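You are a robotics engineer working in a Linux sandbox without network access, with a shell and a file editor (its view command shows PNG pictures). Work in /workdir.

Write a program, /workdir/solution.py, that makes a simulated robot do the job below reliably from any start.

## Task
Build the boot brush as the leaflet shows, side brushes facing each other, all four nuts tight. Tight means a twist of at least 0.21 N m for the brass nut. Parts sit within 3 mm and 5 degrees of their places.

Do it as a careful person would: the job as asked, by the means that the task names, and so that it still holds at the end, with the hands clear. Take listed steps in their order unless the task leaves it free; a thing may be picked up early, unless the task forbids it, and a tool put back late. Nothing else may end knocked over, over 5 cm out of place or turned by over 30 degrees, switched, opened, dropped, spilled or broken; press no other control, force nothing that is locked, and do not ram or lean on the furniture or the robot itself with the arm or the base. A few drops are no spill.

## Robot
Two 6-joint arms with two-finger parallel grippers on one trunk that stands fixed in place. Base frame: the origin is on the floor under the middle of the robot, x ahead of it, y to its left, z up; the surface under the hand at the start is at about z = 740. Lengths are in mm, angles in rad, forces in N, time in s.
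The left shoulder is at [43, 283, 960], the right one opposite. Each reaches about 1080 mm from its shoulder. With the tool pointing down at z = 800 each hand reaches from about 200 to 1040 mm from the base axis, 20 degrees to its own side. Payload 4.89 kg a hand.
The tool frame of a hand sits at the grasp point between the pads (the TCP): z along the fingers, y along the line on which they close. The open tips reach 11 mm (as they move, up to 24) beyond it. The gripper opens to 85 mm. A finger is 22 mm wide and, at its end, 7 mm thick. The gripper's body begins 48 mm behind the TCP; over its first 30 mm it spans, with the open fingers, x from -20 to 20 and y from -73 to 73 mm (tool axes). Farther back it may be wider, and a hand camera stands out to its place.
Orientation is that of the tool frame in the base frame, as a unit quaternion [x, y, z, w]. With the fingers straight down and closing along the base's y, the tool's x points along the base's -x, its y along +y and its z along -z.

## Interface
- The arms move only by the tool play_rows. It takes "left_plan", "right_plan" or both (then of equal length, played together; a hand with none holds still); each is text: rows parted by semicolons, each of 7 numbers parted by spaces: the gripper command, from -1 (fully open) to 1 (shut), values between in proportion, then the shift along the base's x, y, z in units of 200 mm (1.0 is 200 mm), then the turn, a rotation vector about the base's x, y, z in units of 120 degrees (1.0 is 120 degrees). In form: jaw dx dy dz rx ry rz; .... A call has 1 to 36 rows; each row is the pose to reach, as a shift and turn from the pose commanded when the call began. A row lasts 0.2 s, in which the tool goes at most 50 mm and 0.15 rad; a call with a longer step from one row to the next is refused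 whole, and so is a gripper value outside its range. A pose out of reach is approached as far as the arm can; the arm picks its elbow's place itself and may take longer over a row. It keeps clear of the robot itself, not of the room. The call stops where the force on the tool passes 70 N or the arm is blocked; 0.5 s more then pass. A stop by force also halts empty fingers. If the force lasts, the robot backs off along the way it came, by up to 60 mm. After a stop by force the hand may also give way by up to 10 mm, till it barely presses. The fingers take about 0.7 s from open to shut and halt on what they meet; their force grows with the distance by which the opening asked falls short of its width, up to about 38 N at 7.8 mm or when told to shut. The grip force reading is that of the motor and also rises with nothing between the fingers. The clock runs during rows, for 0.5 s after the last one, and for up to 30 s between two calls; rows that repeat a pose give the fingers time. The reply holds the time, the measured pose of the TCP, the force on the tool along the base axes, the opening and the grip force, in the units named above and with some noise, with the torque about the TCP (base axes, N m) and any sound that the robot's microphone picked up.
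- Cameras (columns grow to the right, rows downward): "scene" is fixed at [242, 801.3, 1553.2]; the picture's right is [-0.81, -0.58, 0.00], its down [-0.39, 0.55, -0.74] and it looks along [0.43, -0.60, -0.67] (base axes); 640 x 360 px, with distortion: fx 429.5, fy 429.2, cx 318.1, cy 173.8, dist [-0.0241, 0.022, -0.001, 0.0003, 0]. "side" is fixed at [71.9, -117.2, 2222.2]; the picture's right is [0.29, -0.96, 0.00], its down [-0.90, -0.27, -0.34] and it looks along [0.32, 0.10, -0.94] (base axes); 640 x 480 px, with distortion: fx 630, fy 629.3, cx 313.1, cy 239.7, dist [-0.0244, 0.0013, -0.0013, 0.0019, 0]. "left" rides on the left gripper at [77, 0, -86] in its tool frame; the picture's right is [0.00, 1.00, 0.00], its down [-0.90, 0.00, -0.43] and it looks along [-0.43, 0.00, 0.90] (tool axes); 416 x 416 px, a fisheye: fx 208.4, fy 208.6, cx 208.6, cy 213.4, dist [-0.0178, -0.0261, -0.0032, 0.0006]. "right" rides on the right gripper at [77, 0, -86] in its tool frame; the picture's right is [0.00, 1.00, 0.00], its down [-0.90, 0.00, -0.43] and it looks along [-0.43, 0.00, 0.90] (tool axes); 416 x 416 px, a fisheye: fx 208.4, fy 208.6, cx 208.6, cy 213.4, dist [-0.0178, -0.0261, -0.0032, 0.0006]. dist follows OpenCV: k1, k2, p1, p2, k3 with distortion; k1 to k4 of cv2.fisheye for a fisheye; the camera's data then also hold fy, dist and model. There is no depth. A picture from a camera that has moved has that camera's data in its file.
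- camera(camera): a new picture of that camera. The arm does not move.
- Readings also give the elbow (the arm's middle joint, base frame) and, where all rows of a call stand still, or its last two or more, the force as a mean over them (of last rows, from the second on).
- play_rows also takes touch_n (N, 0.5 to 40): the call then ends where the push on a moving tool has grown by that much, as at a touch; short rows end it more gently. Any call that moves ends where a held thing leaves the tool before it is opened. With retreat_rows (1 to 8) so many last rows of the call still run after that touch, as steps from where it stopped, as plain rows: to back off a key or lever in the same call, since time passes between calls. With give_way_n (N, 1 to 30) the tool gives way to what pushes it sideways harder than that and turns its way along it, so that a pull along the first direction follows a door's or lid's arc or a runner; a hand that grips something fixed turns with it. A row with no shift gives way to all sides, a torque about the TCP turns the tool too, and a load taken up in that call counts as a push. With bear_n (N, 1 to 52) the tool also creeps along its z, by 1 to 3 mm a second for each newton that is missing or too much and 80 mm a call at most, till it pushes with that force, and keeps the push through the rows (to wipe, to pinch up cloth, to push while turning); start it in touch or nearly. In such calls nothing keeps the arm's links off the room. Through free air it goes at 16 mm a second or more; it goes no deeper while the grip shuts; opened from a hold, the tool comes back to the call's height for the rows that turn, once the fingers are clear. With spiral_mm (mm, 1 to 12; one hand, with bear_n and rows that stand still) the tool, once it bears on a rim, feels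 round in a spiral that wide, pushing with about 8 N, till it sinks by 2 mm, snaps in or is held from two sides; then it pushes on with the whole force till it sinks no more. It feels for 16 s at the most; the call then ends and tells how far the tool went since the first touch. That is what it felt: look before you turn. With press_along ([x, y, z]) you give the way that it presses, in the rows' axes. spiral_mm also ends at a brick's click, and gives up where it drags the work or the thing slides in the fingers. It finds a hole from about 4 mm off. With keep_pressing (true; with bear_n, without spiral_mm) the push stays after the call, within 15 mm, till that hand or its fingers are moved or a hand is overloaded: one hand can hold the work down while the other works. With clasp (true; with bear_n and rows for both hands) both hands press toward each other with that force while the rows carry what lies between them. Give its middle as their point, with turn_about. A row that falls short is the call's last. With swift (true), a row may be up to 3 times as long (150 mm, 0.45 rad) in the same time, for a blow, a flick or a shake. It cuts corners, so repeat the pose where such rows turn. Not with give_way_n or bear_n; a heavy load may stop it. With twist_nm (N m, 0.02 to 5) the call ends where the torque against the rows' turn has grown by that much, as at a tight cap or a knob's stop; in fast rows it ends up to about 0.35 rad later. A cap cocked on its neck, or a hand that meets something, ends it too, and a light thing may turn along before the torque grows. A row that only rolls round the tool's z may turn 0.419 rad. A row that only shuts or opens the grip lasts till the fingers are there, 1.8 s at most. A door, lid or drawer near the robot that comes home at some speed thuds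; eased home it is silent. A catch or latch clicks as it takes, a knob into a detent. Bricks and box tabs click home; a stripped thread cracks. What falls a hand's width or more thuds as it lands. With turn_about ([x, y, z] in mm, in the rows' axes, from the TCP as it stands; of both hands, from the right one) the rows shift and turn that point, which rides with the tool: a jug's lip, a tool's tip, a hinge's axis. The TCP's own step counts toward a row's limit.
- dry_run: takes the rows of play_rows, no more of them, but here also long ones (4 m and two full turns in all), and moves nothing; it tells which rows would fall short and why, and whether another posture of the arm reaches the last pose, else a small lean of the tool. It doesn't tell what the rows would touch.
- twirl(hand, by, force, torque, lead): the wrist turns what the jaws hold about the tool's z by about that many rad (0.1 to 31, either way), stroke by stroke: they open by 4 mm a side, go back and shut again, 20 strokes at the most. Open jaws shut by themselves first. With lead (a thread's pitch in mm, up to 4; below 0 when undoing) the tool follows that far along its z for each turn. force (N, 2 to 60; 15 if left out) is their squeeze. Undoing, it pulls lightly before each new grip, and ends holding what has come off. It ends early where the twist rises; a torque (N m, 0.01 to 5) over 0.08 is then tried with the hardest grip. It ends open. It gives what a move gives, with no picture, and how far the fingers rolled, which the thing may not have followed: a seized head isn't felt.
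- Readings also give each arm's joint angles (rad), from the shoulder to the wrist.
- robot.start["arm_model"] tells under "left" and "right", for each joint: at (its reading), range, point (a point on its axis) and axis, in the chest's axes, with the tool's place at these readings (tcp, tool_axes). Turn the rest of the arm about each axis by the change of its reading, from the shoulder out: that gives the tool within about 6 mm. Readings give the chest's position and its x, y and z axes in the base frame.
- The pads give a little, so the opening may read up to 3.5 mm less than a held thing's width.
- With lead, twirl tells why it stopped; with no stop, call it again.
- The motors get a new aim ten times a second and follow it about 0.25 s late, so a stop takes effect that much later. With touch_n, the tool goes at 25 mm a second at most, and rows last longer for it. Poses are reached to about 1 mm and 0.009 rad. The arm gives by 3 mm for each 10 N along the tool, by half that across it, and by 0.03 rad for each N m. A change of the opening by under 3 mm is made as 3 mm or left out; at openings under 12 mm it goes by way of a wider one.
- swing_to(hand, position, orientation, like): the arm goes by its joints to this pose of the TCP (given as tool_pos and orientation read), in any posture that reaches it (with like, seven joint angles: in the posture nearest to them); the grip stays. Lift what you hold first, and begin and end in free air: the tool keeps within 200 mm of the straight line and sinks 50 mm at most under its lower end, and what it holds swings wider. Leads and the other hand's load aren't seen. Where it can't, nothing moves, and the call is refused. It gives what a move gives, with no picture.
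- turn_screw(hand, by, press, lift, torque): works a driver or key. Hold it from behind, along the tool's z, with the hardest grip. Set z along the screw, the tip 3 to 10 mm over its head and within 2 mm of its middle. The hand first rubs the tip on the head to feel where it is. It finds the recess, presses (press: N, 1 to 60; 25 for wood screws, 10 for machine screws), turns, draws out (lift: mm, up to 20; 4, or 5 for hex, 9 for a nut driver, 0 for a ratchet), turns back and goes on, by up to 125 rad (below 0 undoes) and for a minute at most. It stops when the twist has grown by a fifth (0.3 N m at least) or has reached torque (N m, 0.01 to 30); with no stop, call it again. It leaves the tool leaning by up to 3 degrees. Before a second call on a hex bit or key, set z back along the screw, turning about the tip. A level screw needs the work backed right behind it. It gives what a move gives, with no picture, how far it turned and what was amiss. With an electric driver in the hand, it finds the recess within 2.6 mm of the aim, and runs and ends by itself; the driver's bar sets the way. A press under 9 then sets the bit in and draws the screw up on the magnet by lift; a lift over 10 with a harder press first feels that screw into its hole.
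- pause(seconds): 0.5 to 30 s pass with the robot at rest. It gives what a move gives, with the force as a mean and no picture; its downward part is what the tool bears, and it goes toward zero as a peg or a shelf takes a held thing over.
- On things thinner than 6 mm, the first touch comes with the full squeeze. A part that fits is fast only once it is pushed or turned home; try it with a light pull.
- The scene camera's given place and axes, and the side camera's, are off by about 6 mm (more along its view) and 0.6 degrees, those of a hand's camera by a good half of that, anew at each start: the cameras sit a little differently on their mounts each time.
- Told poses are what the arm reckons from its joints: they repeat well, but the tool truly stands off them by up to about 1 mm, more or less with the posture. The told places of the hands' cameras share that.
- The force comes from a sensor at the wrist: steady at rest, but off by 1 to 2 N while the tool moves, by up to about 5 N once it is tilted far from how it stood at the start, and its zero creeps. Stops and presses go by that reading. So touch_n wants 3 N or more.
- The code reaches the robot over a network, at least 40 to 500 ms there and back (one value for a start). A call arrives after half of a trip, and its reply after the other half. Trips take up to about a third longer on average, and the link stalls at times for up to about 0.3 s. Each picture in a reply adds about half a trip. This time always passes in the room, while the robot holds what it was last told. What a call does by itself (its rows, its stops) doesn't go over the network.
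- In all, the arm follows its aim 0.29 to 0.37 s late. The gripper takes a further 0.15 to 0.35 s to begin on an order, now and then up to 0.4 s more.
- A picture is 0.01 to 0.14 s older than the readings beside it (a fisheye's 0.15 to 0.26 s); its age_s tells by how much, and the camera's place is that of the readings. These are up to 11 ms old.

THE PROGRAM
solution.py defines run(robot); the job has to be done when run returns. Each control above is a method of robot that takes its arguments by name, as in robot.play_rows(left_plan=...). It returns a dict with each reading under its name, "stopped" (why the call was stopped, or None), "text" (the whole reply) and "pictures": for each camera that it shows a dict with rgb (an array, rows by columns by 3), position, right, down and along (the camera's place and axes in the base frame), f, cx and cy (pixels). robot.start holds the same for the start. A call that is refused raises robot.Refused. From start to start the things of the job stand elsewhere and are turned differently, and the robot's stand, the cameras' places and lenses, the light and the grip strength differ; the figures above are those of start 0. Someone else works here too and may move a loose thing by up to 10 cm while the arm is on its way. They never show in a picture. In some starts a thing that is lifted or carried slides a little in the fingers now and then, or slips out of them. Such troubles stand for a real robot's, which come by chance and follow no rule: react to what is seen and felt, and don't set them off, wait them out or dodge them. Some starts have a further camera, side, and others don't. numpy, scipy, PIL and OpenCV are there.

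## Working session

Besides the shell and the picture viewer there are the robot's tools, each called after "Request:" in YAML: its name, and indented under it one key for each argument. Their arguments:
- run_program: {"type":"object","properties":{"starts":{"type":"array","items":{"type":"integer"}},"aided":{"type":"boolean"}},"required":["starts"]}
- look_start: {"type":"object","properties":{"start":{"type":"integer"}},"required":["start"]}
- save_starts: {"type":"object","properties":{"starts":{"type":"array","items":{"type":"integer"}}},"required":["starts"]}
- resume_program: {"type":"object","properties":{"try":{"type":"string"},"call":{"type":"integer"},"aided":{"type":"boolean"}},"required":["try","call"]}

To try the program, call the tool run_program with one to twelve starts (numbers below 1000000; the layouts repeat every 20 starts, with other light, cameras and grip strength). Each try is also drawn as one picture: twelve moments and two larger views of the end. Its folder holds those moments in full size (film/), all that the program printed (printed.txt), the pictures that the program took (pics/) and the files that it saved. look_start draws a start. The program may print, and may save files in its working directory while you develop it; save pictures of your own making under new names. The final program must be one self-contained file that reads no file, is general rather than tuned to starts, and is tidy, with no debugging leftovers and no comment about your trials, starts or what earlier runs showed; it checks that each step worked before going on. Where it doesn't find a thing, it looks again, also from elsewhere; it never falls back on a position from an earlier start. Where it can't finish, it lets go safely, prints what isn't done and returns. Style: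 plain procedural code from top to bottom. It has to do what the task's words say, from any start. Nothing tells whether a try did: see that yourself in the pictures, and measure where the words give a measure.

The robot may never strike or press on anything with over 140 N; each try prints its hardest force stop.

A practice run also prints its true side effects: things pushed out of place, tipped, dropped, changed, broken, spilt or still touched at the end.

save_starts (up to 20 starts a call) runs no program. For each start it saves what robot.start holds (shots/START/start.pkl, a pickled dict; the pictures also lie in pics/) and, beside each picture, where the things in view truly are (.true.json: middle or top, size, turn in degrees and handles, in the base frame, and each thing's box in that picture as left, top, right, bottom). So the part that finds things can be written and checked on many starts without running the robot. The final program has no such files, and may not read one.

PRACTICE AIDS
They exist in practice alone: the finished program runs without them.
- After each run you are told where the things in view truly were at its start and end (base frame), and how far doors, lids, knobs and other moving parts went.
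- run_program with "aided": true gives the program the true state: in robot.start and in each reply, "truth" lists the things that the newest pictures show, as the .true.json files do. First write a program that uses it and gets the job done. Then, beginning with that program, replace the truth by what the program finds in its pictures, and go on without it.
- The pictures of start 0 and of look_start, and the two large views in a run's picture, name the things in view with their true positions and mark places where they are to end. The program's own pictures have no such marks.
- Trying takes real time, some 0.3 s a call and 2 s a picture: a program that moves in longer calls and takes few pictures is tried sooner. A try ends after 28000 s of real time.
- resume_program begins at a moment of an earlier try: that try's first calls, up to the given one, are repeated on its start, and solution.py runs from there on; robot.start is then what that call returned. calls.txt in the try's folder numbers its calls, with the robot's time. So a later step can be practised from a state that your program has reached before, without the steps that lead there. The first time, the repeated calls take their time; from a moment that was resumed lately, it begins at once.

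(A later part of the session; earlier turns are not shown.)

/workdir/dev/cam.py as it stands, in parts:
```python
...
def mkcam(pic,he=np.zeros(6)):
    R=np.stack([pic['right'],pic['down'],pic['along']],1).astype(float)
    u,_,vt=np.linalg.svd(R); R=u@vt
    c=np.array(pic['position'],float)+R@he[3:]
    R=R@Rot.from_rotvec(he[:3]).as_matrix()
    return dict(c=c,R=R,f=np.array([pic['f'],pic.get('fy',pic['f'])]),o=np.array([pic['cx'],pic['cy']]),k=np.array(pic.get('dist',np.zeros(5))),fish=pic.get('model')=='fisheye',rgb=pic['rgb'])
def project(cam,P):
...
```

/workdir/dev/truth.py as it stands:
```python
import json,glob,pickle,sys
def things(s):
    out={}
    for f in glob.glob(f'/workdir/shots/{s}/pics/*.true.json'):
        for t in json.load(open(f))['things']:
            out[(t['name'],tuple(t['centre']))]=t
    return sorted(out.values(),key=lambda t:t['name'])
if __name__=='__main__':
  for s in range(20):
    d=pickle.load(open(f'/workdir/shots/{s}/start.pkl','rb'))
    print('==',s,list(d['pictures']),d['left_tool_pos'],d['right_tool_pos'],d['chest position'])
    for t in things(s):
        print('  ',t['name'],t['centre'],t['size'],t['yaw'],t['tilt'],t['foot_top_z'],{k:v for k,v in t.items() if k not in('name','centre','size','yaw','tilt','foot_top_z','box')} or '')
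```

Request:
run_program:
  starts: [17]
  aided: true

```text
start 17: the program ran to its end; ended at 104 s after 67 calls; force stops 0; side effects: none; picture: runs/007_start17/film.png
truly, at the start (base frame, mm): boot brush base middle [528.0, -51.0, 817.0], turned -90.0 degrees; sole brush middle [373.0, -181.0, 760.0], turned -102.0 degrees; sole brush middle [432.0, 158.0, 760.0], turned -88.0 degrees; sole brush middle [489.0, 482.0, 760.0], turned -173.0 degrees; heel bar middle [704.0, 270.0, 757.0], turned -89.0 degrees; wooden cheek middle [571.0, -376.0, 792.0], turned -102.0 degrees; side brush middle [699.0, -323.0, 769.0], turned 173.0 degrees; top rail middle [460.0, -480.0, 744.0], turned -100.0 degrees; wooden cheek middle [549.0, 205.0, 792.0], turned 5.0 degrees; side brush middle [686.0, -138.0, 769.0], turned -80.0 degrees; top rail middle [437.0, 294.0, 744.0], turned -77.0 degrees; brass nut middle [342.0, -273.0, 747.0], turned 85.0 degrees; brass nut middle [558.0, -224.0, 747.0], turned -124.0 degrees; brass nut middle [619.0, -281.0, 747.0], turned -37.0 degrees; brass nut middle [696.0, 17.0, 747.0], turned 124.0 degrees; boot brush leaflet middle [845.0, -5.0, 873.0], turned -91.0 degrees
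truly, at the end (base frame, mm): boot brush base middle [528.0, -51.0, 817.0], turned -90.0 degrees; sole brush middle [373.0, -181.0, 760.0], turned -102.0 degrees; sole brush middle [432.0, 158.0, 760.0], turned -88.0 degrees; sole brush middle [489.0, 482.0, 760.0], turned -173.0 degrees; heel bar middle [704.0, 270.0, 757.0], turned -89.0 degrees; wooden cheek middle [571.0, -376.0, 792.0], turned -102.0 degrees; side brush middle [699.0, -323.0, 769.0], turned 173.0 degrees; top rail middle [460.0, -480.0, 744.0], turned -100.0 degrees; wooden cheek middle [549.0, 205.0, 792.0], turned 5.0 degrees; side brush middle [686.0, -138.0, 769.0], turned -80.0 degrees; top rail middle [437.0, 294.0, 744.0], turned -77.0 degrees; brass nut middle [342.0, -273.0, 747.0], turned 85.0 degrees; brass nut middle [558.0, -224.0, 747.0], turned -124.0 degrees; brass nut middle [619.0, -281.0, 747.0], turned -37.0 degrees; brass nut middle [696.0, 17.0, 747.0], turned 124.0 degrees; boot brush leaflet middle [845.0, -5.0, 873.0], turned -91.0 degrees
.4
C [0.2 0.  0. ] [0. 0. 0.] e [-0.5  0.6 -0.3] [0. 0. 0.] 34.6
D [0. 0. 0.] [0. 0. 2.] e [-0.5  0.6 -0.3] [ 0.  0. -2.] 35.8
D [0. 0. 0.] [0. 0. 2.] e [-0.5  0.6 -0.3] [ 0.  0. -4.] 36.9
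D [0. 0. 0.] [0. 0. 2.] e [-0.5  0.5 -0.2] [0. 0. 2.] 38.1
D [0. 0. 0.] [0. 0. 2.] e [-0.5  0.5 -0.3] [ 0.  0. -0.] 39.3
D [0. 0. 0.] [0. 0. 2.] e [-0.5  0.5 -0.3] [ 0.  0. -2.] 40.5
D [0. 0. 0.] [0. 0. 2.] e [-0.5  0.5 -0.3] [ 0.  0. -4.] 41.7
D [0. 0. 0.] [0. 0. 2.] e [-0.5  0.5 -0.3] [ 0.  0. -6.] 42.9
D [0. 0. 0.] [0. 0. 2.] e [-0.5  0.5 -0.3] [0. 0. 2.] 44.1
D [0. 0. 0.] [0. 0. 2.] e [-0.5  0.5 -0.3] [ 0.  0. -0.] 45.2
D [0. 0. 0.] [0. 0. 2.] e [-0.5  0.5 -0.3] [ 0.  0. -2.] 46.4
D2 [0. 0. 0.] [ 0.  0. 20.] e [-0.5  0.5 -0.2] [ 0.  0. -0.] 47.6
D2 [0. 0. 0.] [  0.   0. -20.] e [-0.5  0.5 -0.2] [ 0.  0. -2.] 48.8
D2 [0. 0. 0.] [ 0.  0. 20.] e [-0.5  0.5 -0.2] [ 0.  0. -4.] 50.0
D2 [0. 0. 0.] [  0.   0. -20.] e [-0.5  0.5 -0.2] [ 0.  0. -2.] 51.2
D2 [0. 0. 0.] [ 0.  0. 20.] e [-0.5  0.4 -0.2] [ 0.  0. -4.] 52.4
D2 [0. 0. 0.] [  0.   0. -20.] e [-0.5  0.4 -0.2] [ 0.  0. -4.] 53.5
D2 [0. 0. 0.] [ 0.  0. 20.] e [-0.5  0.4 -0.2] [0. 0. 2.] 54.7
D2 [0. 0. 0.] [  0.   0. -20.] e [-0.5  0.4 -0.2] [ 0.  0. -2.] 55.9
E [ 0.  0. 10.] [0. 0. 0.] e [-0.7  0.2 -0.2] [ 0.  0. -2.] 57.7
E [  0.   0. -10.] [0. 0. 0.] e [-0.4  0.4 -0. ] [ 0.  0. -2.] 59.5
E [ 0.  0. 10.] [0. 0. 0.] e [-0.6  0.3 -0.1] [ 0.  0. -2.] 61.3
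E [  0.   0. -10.] [0. 0. 0.] e [-0.5  0.1  0.2] [ 0.  0. -2.] 63.0
E [ 0.  0. 10.] [0. 0. 0.] e [-0.7  0.1  0.2] [ 0.  0. -2.] 64.8
E [  0.   0. -10.] [0. 0. 0.] e [-0.4 -0.1 -0.3] [ 0.  0. -2.] 66.8
F [0. 0. 6.] [0. 0. 0.] e [-0.3  0.  -0.5] [ 0.  0. -2.] 70.5
F [ 0.  0. -6.] [0. 0. 0.] e [-0.3  0.   0.3] [ 0.  0. -2.] 74.3
F [0. 0. 6.] [0. 0. 0.] e [-0.6 -0.3 -0.1] [ 0.  0. -2.] 78.1
F [ 0.  0. -6.] [0. 0. 0.] e [ 0.   0.1 -0.3] [ 0.  0. -2.] 81.9
F [0. 0. 6.] [0. 0. 0.] e [-0.1 -0.1 -0.4] [ 0.  0. -2.] 85.7
F [ 0.  0. -6.] [0. 0. 0.] e [-0.3 -0.2  0.3] [ 0.  0. -2.] 89.5
G [0. 0. 0.] [0. 0. 0.] e [-0.3 -0.2  0.3] [ 0.  0. -2.] 91.0
G [0. 0. 0.] [0. 0. 0.] e [-0.3 -0.2  0.3] [ 0.  0. -2.] 92.6
G [0. 0. 0.] [0. 0. 0.] e [-0.3 -0.2  0.3] [ 0.  0. -2.] 94.2
G [0. 0. 0.] [0. 0. 0.] e [-0.3 -0.2  0.3] [ 0.  0. -2.] 95.8
H [0. 0. 6.] [0. 0. 0.] e [ 0.  -0.2 -0.2] [ 0.  0. -2.] 97.8
H [ 0.  0. -6.] [0. 0. 0.] e [-0.1 -0.3 -0.1] [ 0.  0. -2.] 99.7
H [0. 0. 6.] [0. 0. 0.] e [-0.1 -0.1 -0.1] [ 0.  0. -2.] 101.7
H [ 0.  0. -6.] [0. 0. 0.] e [-0.2 -0.4 -0.2] [ 0.  0. -2.] 103.7
```

```bash
cd /workdir; cat $(ls -d runs/*/ | tail -1)printed.txt
```

```text
 [  0.   0. -50.] [0. 0. 0.] e [ 0.  -0.1 -0.4] [0. 2. 0.] 1.4
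A [ 0.63 -0.66  3.2 ] [0. 0. 0.] e [-0.5 -0.2 -0.4] [0. 0. 0.] 2.6
A [ 0.52 -2.68  1.81] [0. 0. 0.] e [-0.2  0.5 -0.3] [0. 0. 0.] 3.8
A [ 6.52  4.74 -3.52] [0. 0. 0.] e [-0.5  0.5  0. ] [0. 0. 0.] 4.9
A [-6.33 -3.12  0.21] [0. 0. 0.] e [-0.2 -0.2 -0.4] [0. 0. 0.] 6.1
A [-11.63  -1.09  -6.23] [0. 0. 0.] e [ 0.1  0.2 -0.2] [0. 0. 0.] 7.3
A [-3.66 -2.72 -1.58] [0. 0. 0.] e [-0.5  0.3 -0.1] [0. 0. 0.] 8.5
A [ 2.06  5.21 -0.64] [0. 0. 0.] e [-0.3  0.4 -0.2] [0. 0. 0.] 9.7
A [ 6.83 -3.33  1.76] [0. 0. 0.] e [-0.4 -0.3 -0.1] [0. 0. 0.] 10.9
B [ 0.  0. -3.] [0. 0. 0.] e [-0.4 -0.3 -0.2] [0. 0. 0.] 12.1
B [ 0.  0. -3.] [0. 0. 0.] e [-0.5 -0.4 -0.2] [0. 0. 0.] 13.2
B [ 0.  0. -3.] [0. 0. 0.] e [-0.5 -0.4 -0.2] [0. 0. 0.] 14.4
B [ 0.  0. -3.] [0. 0. 0.] e [-0.6 -0.3 -0.3] [0. 0. 0.] 15.6
B [ 0.  0. -3.] [0. 0. 0.] e [-0.6 -0.1 -0. ] [0. 0. 0.] 16.8
B [ 0.  0. -3.] [0. 0. 0.] e [-0.5 -0.3 -0.4] [0. 0. 0.] 18.0
B [ 0.  0. -3.] [0. 0. 0.] e [-0.6 -0.5 -0.1] [0. 0. 0.] 19.2
B [ 0.  0. -3.] [0. 0. 0.] e [-0.9 -0.4 -0.2] [0. 0. 0.] 20.4
C [0.2 0.  0. ] [0. 0. 0.] e [ 0.2  0.2 -0.3] [0. 0. 0.] 21.5
C [0.2 0.  0. ] [0. 0. 0.] e [ 0.   0.2 -0.2] [0. 0. 0.] 22.7
C [0.2 0.  0. ] [0. 0. 0.] e [-0.2  0.2 -0.2] [0. 0. 0.] 23.9
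C [0.2 0.  0. ] [0. 0. 0.] e [-0.4  0.2 -0.2] [0. 0. 0.] 25.1
C [0.2 0.  0. ] [0. 0. 0.] e [-0.6  0.2 -0.2] [0. 0. 0.] 26.3
C [0.2 0.  0. ] [0. 0. 0.] e [-0.3  0.2 -0.1] [0. 0. 0.] 27.5
C [0.2 0.  0. ] [0. 0. 0.] e [-0.5  0.1 -0.1] [0. 0. 0.] 28.7
C [0.2 0.  0. ] [0. 0. 0.] e [-0.7  0.1 -0.1] [0. 0. 0.] 29.8
C [0.2 0.  0. ] [0. 0. 0.] e [-0.9  0.1 -0.1] [0. 0. 0.] 31.0
C [0.2 0.  0. ] [0. 0. 0.] e [ 0.   0.6 -0.3] [0. 0. 0.] 32.2
C [0.2 0.  0. ] [0. 0. 0.] e [-0.3  0.6 -0.2] [0. 0. 0.] 33.4
C [0.2 0.  0. ] [0. 0. 0.] e [-0.5  0.6 -0.3] [0. 0. 0.] 34.6
D [0. 0. 0.] [0. 0. 2.] e [-0.5  0.6 -0.3] [ 0.  0. -2.] 35.8
D [0. 0. 0.] [0. 0. 2.] e [-0.5  0.6 -0.3] [ 0.  0. -4.] 36.9
D [0. 0. 0.] [0. 0. 2.] e [-0.5  0.5 -0.2] [0. 0. 2.] 38.1
D [0. 0. 0.] [0. 0. 2.] e [-0.5  0.5 -0.3] [ 0.  0. -0.] 39.3
D [0. 0. 0.] [0. 0. 2.] e [-0.5  0.5 -0.3] [ 0.  0. -2.] 40.5
D [0. 0. 0.] [0. 0. 2.] e [-0.5  0.5 -0.3] [ 0.  0. -4.] 41.7
D [0. 0. 0.] [0. 0. 2.] e [-0.5  0.5 -0.3] [ 0.  0. -6.] 42.9
D [0. 0. 0.] [0. 0. 2.] e [-0.5  0.5 -0.3] [0. 0. 2.] 44.1
D [0. 0. 0.] [0. 0. 2.] e [-0.5  0.5 -0.3] [ 0.  0. -0.] 45.2
D [0. 0. 0.] [0. 0. 2.] e [-0.5  0.5 -0.3] [ 0.  0. -2.] 46.4
D2 [0. 0. 0.] [ 0.  0. 20.] e [-0.5  0.5 -0.2] [ 0.  0. -0.] 47.6
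D2 [0. 0. 0.] [  0.   0. -20.] e [-0.5  0.5 -0.2] [ 0.  0. -2.] 48.8
D2 [0. 0. 0.] [ 0.  0. 20.] e [-0.5  0.5 -0.2] [ 0.  0. -4.] 50.0
D2 [0. 0. 0.] [  0.   0. -20.] e [-0.5  0.5 -0.2] [ 0.  0. -2.] 51.2
D2 [0. 0. 0.] [ 0.  0. 20.] e [-0.5  0.4 -0.2] [ 0.  0. -4.] 52.4
D2 [0. 0. 0.] [  0.   0. -20.] e [-0.5  0.4 -0.2] [ 0.  0. -4.] 53.5
D2 [0. 0. 0.] [ 0.  0. 20.] e [-0.5  0.4 -0.2] [0. 0. 2.] 54.7
D2 [0. 0. 0.] [  0.   0. -20.] e [-0.5  0.4 -0.2] [ 0.  0. -2.] 55.9
E [ 0.  0. 10.] [0. 0. 0.] e [-0.7  0.2 -0.2] [ 0.  0. -2.] 57.7
E [  0.   0. -10.] [0. 0. 0.] e [-0.4  0.4 -0. ] [ 0.  0. -2.] 59.5
E [ 0.  0. 10.] [0. 0. 0.] e [-0.6  0.3 -0.1] [ 0.  0. -2.] 61.3
E [  0.   0. -10.] [0. 0. 0.] e [-0.5  0.1  0.2] [ 0.  0. -2.] 63.0
E [ 0.  0. 10.] [0. 0. 0.] e [-0.7  0.1  0.2] [ 0.  0. -2.] 64.8
E [  0.   0. -10.] [0. 0. 0.] e [-0.4 -0.1 -0.3] [ 0.  0. -2.] 66.8
F [0. 0. 6.] [0. 0. 0.] e [-0.3  0.  -0.5] [ 0.  0. -2.] 70.5
F [ 0.  0. -6.] [0. 0. 0.] e [-0.3  0.   0.3] [ 0.  0. -2.] 74.3
F [0. 0. 6.] [0. 0. 0.] e [-0.6 -0.3 -0.1] [ 0.  0. -2.] 78.1
F [ 0.  0. -6.] [0. 0. 0.] e [ 0.   0.1 -0.3] [ 0.  0. -2.] 81.9
F [0. 0. 6.] [0. 0. 0.] e [-0.1 -0.1 -0.4] [ 0.  0. -2.] 85.7
F [ 0.  0. -6.] [0. 0. 0.] e [-0.3 -0.2  0.3] [ 0.  0. -2.] 89.5
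G [0. 0. 0.] [0. 0. 0.] e [-0.3 -0.2  0.3] [ 0.  0. -2.] 91.0
G [0. 0. 0.] [0. 0. 0.] e [-0.3 -0.2  0.3] [ 0.  0. -2.] 92.6
G [0. 0. 0.] [0. 0. 0.] e [-0.3 -0.2  0.3] [ 0.  0. -2.] 94.2
G [0. 0. 0.] [0. 0. 0.] e [-0.3 -0.2  0.3] [ 0.  0. -2.] 95.8
H [0. 0. 6.] [0. 0. 0.] e [ 0.  -0.2 -0.2] [ 0.  0. -2.] 97.8
H [ 0.  0. -6.] [0. 0. 0.] e [-0.1 -0.3 -0.1] [ 0.  0. -2.] 99.7
H [0. 0. 6.] [0. 0. 0.] e [-0.1 -0.1 -0.1] [ 0.  0. -2.] 101.7
H [ 0.  0. -6.] [0. 0. 0.] e [-0.2 -0.4 -0.2] [ 0.  0. -2.] 103.7
```

```bash
cd /workdir; mkdir -p src; cat > dev/collect.py <<'E'
import numpy as np, pickle
from scipy.spatial.transform import Rotation as Rot
FLIP=np.diag([-1.,1,-1])
S={'aim':{},'r':None}
LOG=[]
def frame(x=0.,y=0.,z=0.,yaw=0.,pitch=0.,roll=0.):
    T=np.eye(4); T[:3,:3]=Rot.from_euler('ZYX',[yaw,pitch,roll]).as_matrix(); T[:3,3]=x,y,z
    return T
def hand(arm):
    T=np.eye(4); T[:3,:3]=Rot.from_quat(S['r'][arm+'_orientation']).as_matrix()@FLIP; T[:3,3]=S['r'][arm+'_tool_pos']; return T
def coords(T): return np.r_[T[:3,3],Rot.from_matrix(T[:3,:3]).as_euler('ZYX')]
def go(robot,arm,q,hold=3):
    q0=coords(S['aim'][arm]); q=np.array(q,float); d=q-q0
    n=int(max(1,np.ceil(np.linalg.norm(d[:3])/45),np.ceil(np.linalg.norm(d[3:])/0.14)))
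    P=[frame(*(q0+d*k/n)) for k in range(1,n+1)]+[frame(*q)]*hold
    for i in range(0,len(P),20):
        A=S['aim'][arm]; rows=[]
        for T in P[i:i+20]:
            rows.append(' '.join('%.5f'%v for v in [-1,*((T[:3,3]-A[:3,3])/200),*(Rot.from_matrix(T[:3,:3]@A[:3,:3].T).as_rotvec()/(2*np.pi/3))]))
        S['r']=robot.play_rows(**{arm+'_plan':';'.join(rows)}); S['aim'][arm]=T
    e=np.linalg.norm(hand(arm)[:3,3]-q[:3])
    if e>2 or S['r']['stopped']: print('short',arm,q.round(1),e,S['r']['stopped']); S['aim'][arm]=hand(arm)
def shot(robot,arm,tag):
    r=robot.camera(camera=arm)
    LOG.append(dict(tag=tag,arm=arm,pic=r['pictures'][arm],hand=hand(arm),gap=S['r'][arm+'_finger_gap'],truth=r.get('truth')))
def run(robot):
    S['r']=robot.start
    for a in ('left','right'): S['aim'][a]=hand(a)
    b=[t for t in robot.start['truth'] if 'base' in t['name']][0]['centre']
    for a,s in (('left',1),('right',-1)):
        q=coords(S['aim'][a]); q[2]=1050; go(robot,a,q,0); go(robot,a,[480,s*520,1050,0,0,0])
    for a,s in (('left',1),('right',-1)):
        for x,y in ((480,520),(760,520),(760,300),(740,90),(480,90),(480,300)):
            go(robot,a,[x,s*y,1050,0,0,0]); shot(robot,a,'survey')
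        for yaw,back,z,pitch in ((0,0,950,0),(-120,0,950,0),(-60,20,1000,0.3),(60,20,1000,0.3),(120,0,950,0),(0,90,960,-0.45)):
            y=np.radians(yaw)
            go(robot,a,[b[0]-back*np.cos(y),b[1]-back*np.sin(y),z,y,pitch,0]); shot(robot,a,'calib')
        go(robot,a,[480,s*300,1050,0,0,0],0); go(robot,a,[480,s*520,1050,0,0,0])
    pickle.dump(LOG,open('log.pkl','wb'))
E
cp dev/collect.py solution.py
```

```text
(no output)
```

Request:
run_program:
  starts: [0,1,2,3,8,15]
  aided: true

```text
start 0: the program ran to its end; ended at 94 s after 56 calls; force stops 0; side effects: none; picture: runs/008_start0/film.png
truly, at the start (base frame, mm): boot brush base middle [633.0, 89.0, 817.0], turned -90.0 degrees; sole brush middle [448.0, 237.0, 760.0], turned 97.0 degrees; sole brush middle [612.0, 318.0, 760.0], turned -88.0 degrees; sole brush middle [705.0, 301.0, 760.0], turned 5.0 degrees; heel bar middle [668.0, 477.0, 757.0], turned 135.0 degrees; wooden cheek middle [662.0, -230.0, 792.0], turned 98.0 degrees; side brush middle [479.0, -174.0, 769.0], turned 114.0 degrees; top rail middle [730.0, -399.0, 744.0], turned -35.0 degrees; wooden cheek middle [507.0, 377.0, 792.0], turned -55.0 degrees; side brush middle [722.0, -149.0, 769.0], turned 103.0 degrees; top rail middle [901.0, 450.0, 744.0], turned 177.0 degrees; brass nut middle [476.0, -306.0, 747.0], turned 42.0 degrees; brass nut middle [594.0, -163.0, 747.0], turned -101.0 degrees; brass nut middle [478.0, -3.0, 747.0], turned -80.0 degrees; brass nut middle [497.0, -56.0, 747.0], turned -21.0 degrees; boot brush leaflet middle [890.0, 90.0, 873.0], turned -89.0 degrees
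truly, at the end (base frame, mm): boot brush base middle [633.0, 89.0, 817.0], turned -90.0 degrees; sole brush middle [448.0, 237.0, 760.0], turned 97.0 degrees; sole brush middle [612.0, 318.0, 760.0], turned -88.0 degrees; sole brush middle [705.0, 301.0, 760.0], turned 5.0 degrees; heel bar middle [668.0, 477.0, 757.0], turned 135.0 degrees; wooden cheek middle [662.0, -230.0, 792.0], turned 98.0 degrees; side brush middle [479.0, -174.0, 769.0], turned 114.0 degrees; top rail middle [730.0, -399.0, 744.0], turned -35.0 degrees; wooden cheek middle [507.0, 377.0, 792.0], turned -55.0 degrees; side brush middle [722.0, -149.0, 769.0], turned 103.0 degrees; top rail middle [901.0, 450.0, 744.0], turned 177.0 degrees; brass nut middle [476.0, -306.0, 747.0], turned 42.0 degrees; brass nut middle [594.0, -163.0, 747.0], turned -101.0 degrees; brass nut middle [478.0, -3.0, 747.0], turned -80.0 degrees; brass nut middle [497.0, -56.0, 747.0], turned -21.0 degrees

start 1: the program ran to its end; ended at 90 s after 56 calls; force stops 0; side effects: none; picture: runs/008_start1/film.png
truly, at the start (base frame, mm): boot brush base middle [575.0, -68.0, 817.0], turned -88.0 degrees; sole brush middle [469.0, 107.0, 760.0], turned 179.0 degrees; sole brush middle [590.0, 160.0, 760.0], turned -77.0 degrees; sole brush middle [491.0, 262.0, 760.0], turned -64.0 degrees; heel bar middle [647.0, 393.0, 757.0], turned -167.0 degrees; wooden cheek middle [498.0, -456.0, 792.0], turned 111.0 degrees; side brush middle [635.0, -402.0, 769.0], turned 7.0 degrees; top rail middle [772.0, -514.0, 744.0], turned 52.0 degrees; wooden cheek middle [793.0, 147.0, 792.0], turned -9.0 degrees; side brush middle [737.0, -145.0, 769.0], turned 31.0 degrees; top rail middle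 [663.0, 283.0, 744.0], turned -62.0 degrees; brass nut middle [566.0, -259.0, 747.0], turned 3.0 degrees; brass nut middle [751.0, -341.0, 747.0], turned 137.0 degrees; brass nut middle [483.0, -315.0, 747.0], turned -63.0 degrees; brass nut middle [751.0, -284.0, 747.0], turned -13.0 degrees; boot brush leaflet middle [962.0, -44.0, 873.0], turned -86.0 degrees
truly, at the end (base frame, mm): boot brush base middle [575.0, -68.0, 817.0], turned -88.0 degrees; sole brush middle [469.0, 107.0, 760.0], turned 179.0 degrees; sole brush middle [590.0, 160.0, 760.0], turned -77.0 degrees; sole brush middle [491.0, 262.0, 760.0], turned -64.0 degrees; heel bar middle [647.0, 393.0, 757.0], turned -167.0 degrees; wooden cheek middle [498.0, -456.0, 792.0], turned 111.0 degrees; side brush middle [635.0, -402.0, 769.0], turned 7.0 degrees; top rail middle [772.0, -514.0, 744.0], turned 52.0 degrees; wooden cheek middle [793.0, 147.0, 792.0], turned -9.0 degrees; side brush middle [737.0, -145.0, 769.0], turned 31.0 degrees; top rail middle [663.0, 283.0, 744.0], turned -62.0 degrees; brass nut middle [566.0, -259.0, 747.0], turned 3.0 degrees; brass nut middle [751.0, -341.0, 747.0], turned 137.0 degrees; brass nut middle [483.0, -315.0, 747.0], turned -63.0 degrees; brass nut middle [751.0, -284.0, 747.0], turned -13.0 degrees

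start 2: the program ran to its end; ended at 119 s after 56 calls; force stops 0; side effects: none; picture: runs/008_start2/film.png
truly, at the start (base frame, mm): boot brush base middle [475.0, 80.0, 817.0], turned -90.0 degrees; sole brush middle [299.0, 30.0, 760.0], turned 66.0 degrees; sole brush middle [435.0, 323.0, 760.0], turned -75.0 degrees; sole brush middle [531.0, 278.0, 760.0], turned 101.0 degrees; heel bar middle [346.0, 301.0, 757.0], turned 84.0 degrees; wooden cheek middle [474.0, -111.0, 792.0], turned -62.0 degrees; side brush middle [351.0, -222.0, 769.0], turned -84.0 degrees; top rail middle [404.0, -315.0, 744.0], turned 106.0 degrees; wooden cheek middle [562.0, 437.0, 792.0], turned 95.0 degrees; side brush middle [673.0, -255.0, 769.0], turned -35.0 degrees; top rail middle [635.0, 562.0, 744.0], turned 77.0 degrees; brass nut middle [311.0, -67.0, 747.0], turned -22.0 degrees; brass nut middle [627.0, -138.0, 747.0], turned -95.0 degrees; brass nut middle [487.0, -230.0, 747.0], turned -22.0 degrees; brass nut middle [284.0, -133.0, 747.0], turned 19.0 degrees; boot brush leaflet middle [806.0, 52.0, 873.0], turned -87.0 degrees
truly, at the end (base frame, mm): boot brush base middle [475.0, 80.0, 817.0], turned -90.0 degrees; sole brush middle [299.0, 30.0, 760.0], turned 66.0 degrees; sole brush middle [435.0, 323.0, 760.0], turned -75.0 degrees; sole brush middle [531.0, 278.0, 760.0], turned 101.0 degrees; heel bar middle [346.0, 301.0, 757.0], turned 84.0 degrees; wooden cheek middle [474.0, -111.0, 792.0], turned -62.0 degrees; side brush middle [351.0, -222.0, 769.0], turned -84.0 degrees; top rail middle [404.0, -315.0, 744.0], turned 106.0 degrees; wooden cheek middle [562.0, 437.0, 792.0], turned 95.0 degrees; side brush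 middle [673.0, -255.0, 769.0], turned -35.0 degrees; top rail middle [635.0, 562.0, 744.0], turned 77.0 degrees; brass nut middle [311.0, -67.0, 747.0], turned -22.0 degrees; brass nut middle [627.0, -138.0, 747.0], turned -95.0 degrees; brass nut middle [487.0, -230.0, 747.0], turned -22.0 degrees; brass nut middle [284.0, -133.0, 747.0], turned 19.0 degrees

start 3: the program ran to its end; ended at 88 s after 56 calls; force stops 0; side effects: none; picture: runs/008_start3/film.png
truly, at the start (base frame, mm): boot brush base middle [579.0, 67.0, 817.0], turned 78.0 degrees; sole brush middle [393.0, 234.0, 760.0], turned 82.0 degrees; sole brush middle [418.0, 402.0, 760.0], turned 51.0 degrees; sole brush middle [617.0, 323.0, 760.0], turned 55.0 degrees; heel bar middle [733.0, 448.0, 757.0], turned 13.0 degrees; wooden cheek middle [744.0, -222.0, 792.0], turned -82.0 degrees; side brush middle [539.0, -148.0, 769.0], turned -45.0 degrees; top rail middle [511.0, -390.0, 744.0], turned -126.0 degrees; wooden cheek middle [537.0, 629.0, 792.0], turned -63.0 degrees; side brush middle [652.0, -132.0, 769.0], turned -14.0 degrees; top rail middle [540.0, 458.0, 744.0], turned -41.0 degrees; brass nut middle [412.0, -23.0, 747.0], turned 89.0 degrees; brass nut middle [375.0, -126.0, 747.0], turned 5.0 degrees; brass nut middle [389.0, -195.0, 747.0], turned 48.0 degrees; brass nut middle [515.0, -233.0, 747.0], turned -129.0 degrees; boot brush leaflet middle [844.0, 129.0, 873.0], turned -86.0 degrees
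truly, at the end (base frame, mm): boot brush base middle [579.0, 67.0, 817.0], turned 78.0 degrees; sole brush middle [393.0, 234.0, 760.0], turned 82.0 degrees; sole brush middle [418.0, 402.0, 760.0], turned 51.0 degrees; sole brush middle [617.0, 323.0, 760.0], turned 55.0 degrees; heel bar middle [733.0, 448.0, 757.0], turned 13.0 degrees; wooden cheek middle [744.0, -222.0, 792.0], turned -82.0 degrees; side brush middle [539.0, -148.0, 769.0], turned -45.0 degrees; top rail middle [511.0, -390.0, 744.0], turned -126.0 degrees; wooden cheek middle [537.0, 629.0, 792.0], turned -63.0 degrees; side brush middle [652.0, -132.0, 769.0], turned -14.0 degrees; top rail middle [540.0, 458.0, 744.0], turned -41.0 degrees; brass nut middle [412.0, -23.0, 747.0], turned 89.0 degrees; brass nut middle [375.0, -126.0, 747.0], turned 5.0 degrees; brass nut middle [389.0, -195.0, 747.0], turned 48.0 degrees; brass nut middle [515.0, -233.0, 747.0], turned -129.0 degrees

start 8: the program ran to its end; ended at 92 s after 56 calls; force stops 0; side effects: none; picture: runs/008_start8/film.png
truly, at the start (base frame, mm): boot brush base middle [682.0, 106.0, 817.0], turned 91.0 degrees; sole brush middle [499.0, 146.0, 760.0], turned -11.0 degrees; sole brush middle [639.0, 422.0, 760.0], turned -169.0 degrees; sole brush middle [747.0, 315.0, 760.0], turned -98.0 degrees; heel bar middle [792.0, 448.0, 757.0], turned -27.0 degrees; wooden cheek middle [765.0, -124.0, 792.0], turned 27.0 degrees; side brush middle [655.0, -97.0, 769.0], turned -165.0 degrees; top rail middle [794.0, -310.0, 744.0], turned -149.0 degrees; wooden cheek middle [709.0, 581.0, 792.0], turned -158.0 degrees; side brush middle [560.0, -187.0, 769.0], turned 2.0 degrees; top rail middle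 [489.0, 490.0, 744.0], turned 67.0 degrees; brass nut middle [668.0, -193.0, 747.0], turned 25.0 degrees; brass nut middle [475.0, -54.0, 747.0], turned 63.0 degrees; brass nut middle [476.0, -339.0, 747.0], turned 52.0 degrees; brass nut middle [538.0, -10.0, 747.0], turned 165.0 degrees
truly, at the end (base frame, mm): boot brush base middle [682.0, 106.0, 817.0], turned 91.0 degrees; sole brush middle [499.0, 146.0, 760.0], turned -11.0 degrees; sole brush middle [639.0, 422.0, 760.0], turned -169.0 degrees; sole brush middle [747.0, 315.0, 760.0], turned -98.0 degrees; heel bar middle [792.0, 448.0, 757.0], turned -27.0 degrees; wooden cheek middle [765.0, -124.0, 792.0], turned 27.0 degrees; side brush middle [655.0, -97.0, 769.0], turned -165.0 degrees; top rail middle [794.0, -310.0, 744.0], turned -149.0 degrees; wooden cheek middle [709.0, 581.0, 792.0], turned -158.0 degrees; side brush middle [560.0, -187.0, 769.0], turned 2.0 degrees; top rail middle [489.0, 490.0, 744.0], turned 67.0 degrees; brass nut middle [668.0, -193.0, 747.0], turned 25.0 degrees; brass nut middle [475.0, -54.0, 747.0], turned 63.0 degrees; brass nut middle [476.0, -339.0, 747.0], turned 52.0 degrees; brass nut middle [538.0, -10.0, 747.0], turned 165.0 degrees
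short right [6.72e+02 8.87e+01 1.00e+03 1.00e+00 3.00e-01 0.00e+00] 11.472310276998899 None

start 15: the program ran to its end; ended at 101 s after 56 calls; force stops 0; side effects: none; picture: runs/008_start15/film.png
truly, at the start (base frame, mm): boot brush base middle [689.0, 55.0, 817.0], turned -177.0 degrees; sole brush middle [456.0, 333.0, 760.0], turned 80.0 degrees; sole brush middle [596.0, 244.0, 760.0], turned 82.0 degrees; sole brush middle [692.0, 247.0, 760.0], turned -83.0 degrees; heel bar middle [477.0, 184.0, 757.0], turned 76.0 degrees; wooden cheek middle [814.0, -285.0, 792.0], turned -137.0 degrees; side brush middle [568.0, -161.0, 769.0], turned 45.0 degrees; top rail middle [543.0, -379.0, 744.0], turned 53.0 degrees; wooden cheek middle [624.0, 402.0, 792.0], turned 94.0 degrees; side brush middle [712.0, -120.0, 769.0], turned 179.0 degrees; top rail middle [649.0, 537.0, 744.0], turned -129.0 degrees; brass nut middle [498.0, 73.0, 747.0], turned 86.0 degrees; brass nut middle [521.0, -76.0, 747.0], turned 89.0 degrees; brass nut middle [515.0, -1.0, 747.0], turned 89.0 degrees; brass nut middle [691.0, -207.0, 747.0], turned -19.0 degrees; boot brush leaflet middle [940.0, 70.0, 873.0], turned -89.0 degrees
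truly, at the end (base frame, mm): boot brush base middle [689.0, 55.0, 817.0], turned -177.0 degrees; sole brush middle [456.0, 333.0, 760.0], turned 80.0 degrees; sole brush middle [596.0, 244.0, 760.0], turned 82.0 degrees; sole brush middle [692.0, 247.0, 760.0], turned -83.0 degrees; heel bar middle [477.0, 184.0, 757.0], turned 76.0 degrees; wooden cheek middle [814.0, -285.0, 792.0], turned -137.0 degrees; side brush middle [568.0, -161.0, 769.0], turned 45.0 degrees; top rail middle [543.0, -379.0, 744.0], turned 53.0 degrees; wooden cheek middle [624.0, 402.0, 792.0], turned 94.0 degrees; side brush middle [712.0, -120.0, 769.0], turned 179.0 degrees; top rail middle [649.0, 537.0, 744.0], turned -129.0 degrees; brass nut middle [498.0, 73.0, 747.0], turned 86.0 degrees; brass nut middle [521.0, -76.0, 747.0], turned 89.0 degrees; brass nut middle [515.0, -1.0, 747.0], turned 89.0 degrees; brass nut middle [691.0, -207.0, 747.0], turned -19.0 degrees
```

```bash
ls /workdir/runs; df -h /workdir | tail -1
```

```text
002_start8
003_start17
004_start17
006_start17
007_start17
008_start0
008_start1
008_start15
008_start2
008_start3
008_start8
/dev/vda        252G  1.8G   80G   3% /
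```

```bash
cd /workdir/dev; cat > colstat.py <<'E'
import pickle,glob,numpy as np,cv2
from cam import *
from truth import things
import matplotlib; matplotlib.use('Agg'); import matplotlib.pyplot as plt
S={}
def norm(rgb):
    f=rgb.astype(np.float32); m=(f[...,2]>1.12*f[...,0]+8)&(f[...,1]>f[...,0])&(f[...,2]>60)
    t=np.median(f[m],0); return f*np.array([95,120,150])/t,t
spots={'boot brush base':[(x,y,22) for x in(-70,0,70) for y in (-60,-10,40,90)],'sole brush':[(x,0,41) for x in(-30,0,30)],'heel bar':[(x,0,34) for x in(-40,0,40)],'wooden cheek':[(8,y,105) for y in(-40,0,40)],'top rail':[(0,y,8) for y in(-30,0,30)],'brass nut':[(9,0,14),(-9,0,14)],'side brush':[(16,0,59),(16,20,59),(-5,0,55)]}
TT=[]
def add(pic,T):
    f,t=norm(pic['rgb']); TT.append(t); cam=mkcam(pic)
    for th in T:
        if th['name'] not in spots: continue
        R=Rot.from_euler('z',th['yaw'],degrees=True)
        for sp in spots[th['name']]:
            P=R.apply(sp)+[*th['centre'][:2],740]; u=project(cam,P); d=P-cam['c']
            if np.hypot(*(u-208))<170 and u[1]<235 and np.hypot(*d[:2])<0.7*abs(d[2]):
                S.setdefault(th['name']+(' br' if sp[2]==55 else ''),[]).append(f[int(round(u[1])),int(round(u[0]))])
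    for x in range(60,360,60):
        for y in (140,200):
            if f[y,x,2]>1.15*f[y,x,0]: S.setdefault('table',[]).append(f[y,x])
for f in glob.glob('/workdir/shots/*/start.pkl'):
    d=pickle.load(open(f,'rb')); T=things(f.split('/')[-2])
    for a in('left','right'): add(d['pictures'][a],T)
for f in glob.glob('/workdir/runs/008_*/log.pkl'):
    for l in pickle.load(open(f,'rb')): add(l['pic'],l['truth'])
print(np.percentile(TT,[0,5,50,95,100],axis=0))
fig,ax=plt.subplots(1,2,figsize=(18,9))
for k,v in S.items():
    v=np.array(v); s=v.sum(1)
    ax[0].scatter((v[:,0]-v[:,2])/s,s/3,s=5,label=k); ax[1].scatter((v[:,0]-v[:,2])/s,(v[:,1]-(v[:,0]+v[:,2])/2)/s,s=5)
    print(k,len(v),np.median(v,0).round())
ax[0].legend(); ax[0].grid(); ax[1].grid(); ax[0].set_xlim(-.3,.6); ax[1].set_xlim(-.3,.6); ax[1].set_ylim(-.1,.2); plt.tight_layout(); plt.savefig('m.png',dpi=85)
E
python3 colstat.py
```

```text
Traceback (most recent call last):
  File "/workdir/dev/colstat.py", line 4, in <module>
    import matplotlib; matplotlib.use('Agg'); import matplotlib.pyplot as plt
    ^^^^^^^^^^^^^^^^^
ModuleNotFoundError: No module named 'matplotlib'
```

View /workdir/dev/m.png

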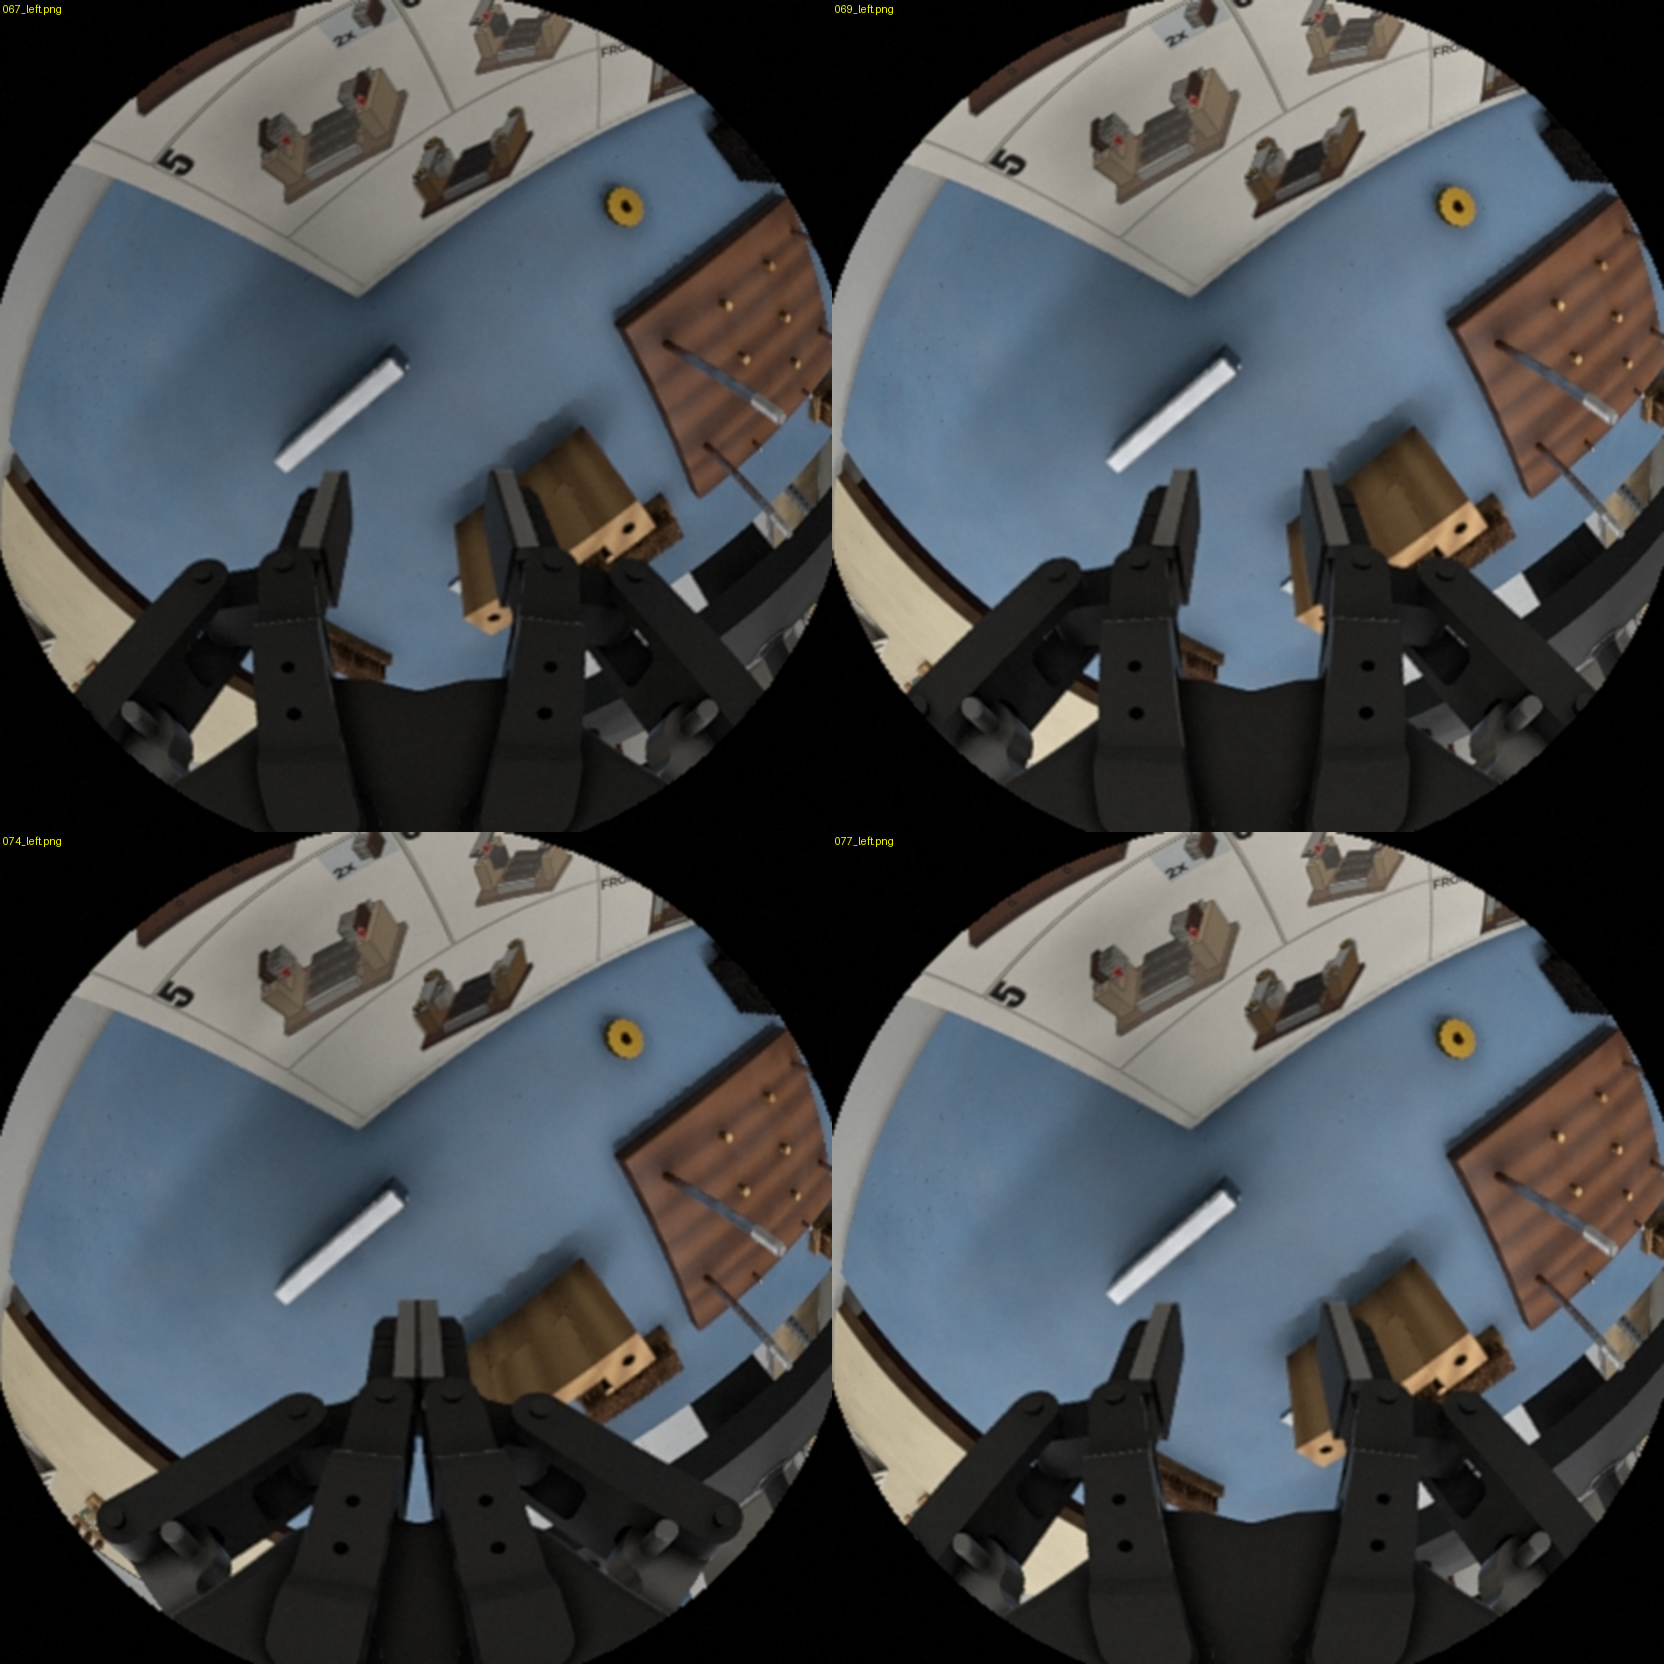

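```bash
cd /workdir/dev; python3 - <<'E'
s=open('colstat.py').read()
s=s.replace("import matplotlib; matplotlib.use('Agg'); import matplotlib.pyplot as plt\n","")
s=s[:s.index('fig,ax')]+'''np.set_printoptions(suppress=True,precision=2,linewidth=200)
for k,v in S.items():
    v=np.array(v); s=v.sum(1); q=[3,15,50,85,97]
    print(k.ljust(16),len(v),'warm',np.percentile((v[:,0]-v[:,2])/s,q),'green',np.percentile((v[:,1]-(v[:,0]+v[:,2])/2)/s,q),'lum',np.percentile(s/3,q).round())
'''
open('colstat.py','w').write(s)
E
python3 colstat.py
```

```text
[[ 60.    74.    78.  ]
 [ 66.15  83.15  94.15]
 [ 85.   101.   114.  ]
 [110.   127.   140.85]
 [120.   141.   161.  ]]
boot brush base  1242 warm [0.07 0.1  0.16 0.21 0.23] green [-0.04 -0.04 -0.03 -0.03 -0.02] lum [ 55.  63.  80.  99. 116.]
sole brush       531 warm [0.19 0.21 0.25 0.32 0.42] green [-0.04 -0.03 -0.02 -0.01 -0.  ] lum [20. 27. 38. 49. 60.]
top rail         237 warm [-0.06 -0.05 -0.03 -0.02 -0.01] green [-0.01 -0.01 -0.01 -0.    0.  ] lum [146. 161. 196. 264. 304.]
table            1353 warm [-0.17 -0.16 -0.15 -0.13 -0.11] green [-0.02 -0.01 -0.01 -0.    0.  ] lum [ 78.  96. 117. 131. 145.]
brass nut        527 warm [-0.    0.14  0.29  0.34  0.39] green [0.01 0.04 0.06 0.07 0.09] lum [ 67. 103. 127. 212. 275.]
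side brush       203 warm [-0.05  0.06  0.16  0.21  0.23] green [-0.05 -0.04 -0.03 -0.03 -0.02] lum [ 48.  64.  92. 115. 133.]
side brush br    102 warm [0.01 0.03 0.06 0.1  0.15] green [-0.04 -0.02 -0.01  0.01  0.01] lum [16. 21. 28. 36. 42.]
wooden cheek     162 warm [0.13 0.17 0.2  0.22 0.24] green [-0.01 -0.    0.    0.01  0.01] lum [107. 121. 137. 158. 171.]
heel bar         96 warm [-0.06 -0.05 -0.04 -0.03 -0.02] green [-0.01 -0.01 -0.   -0.    0.  ] lum [139. 158. 200. 257. 276.]
```

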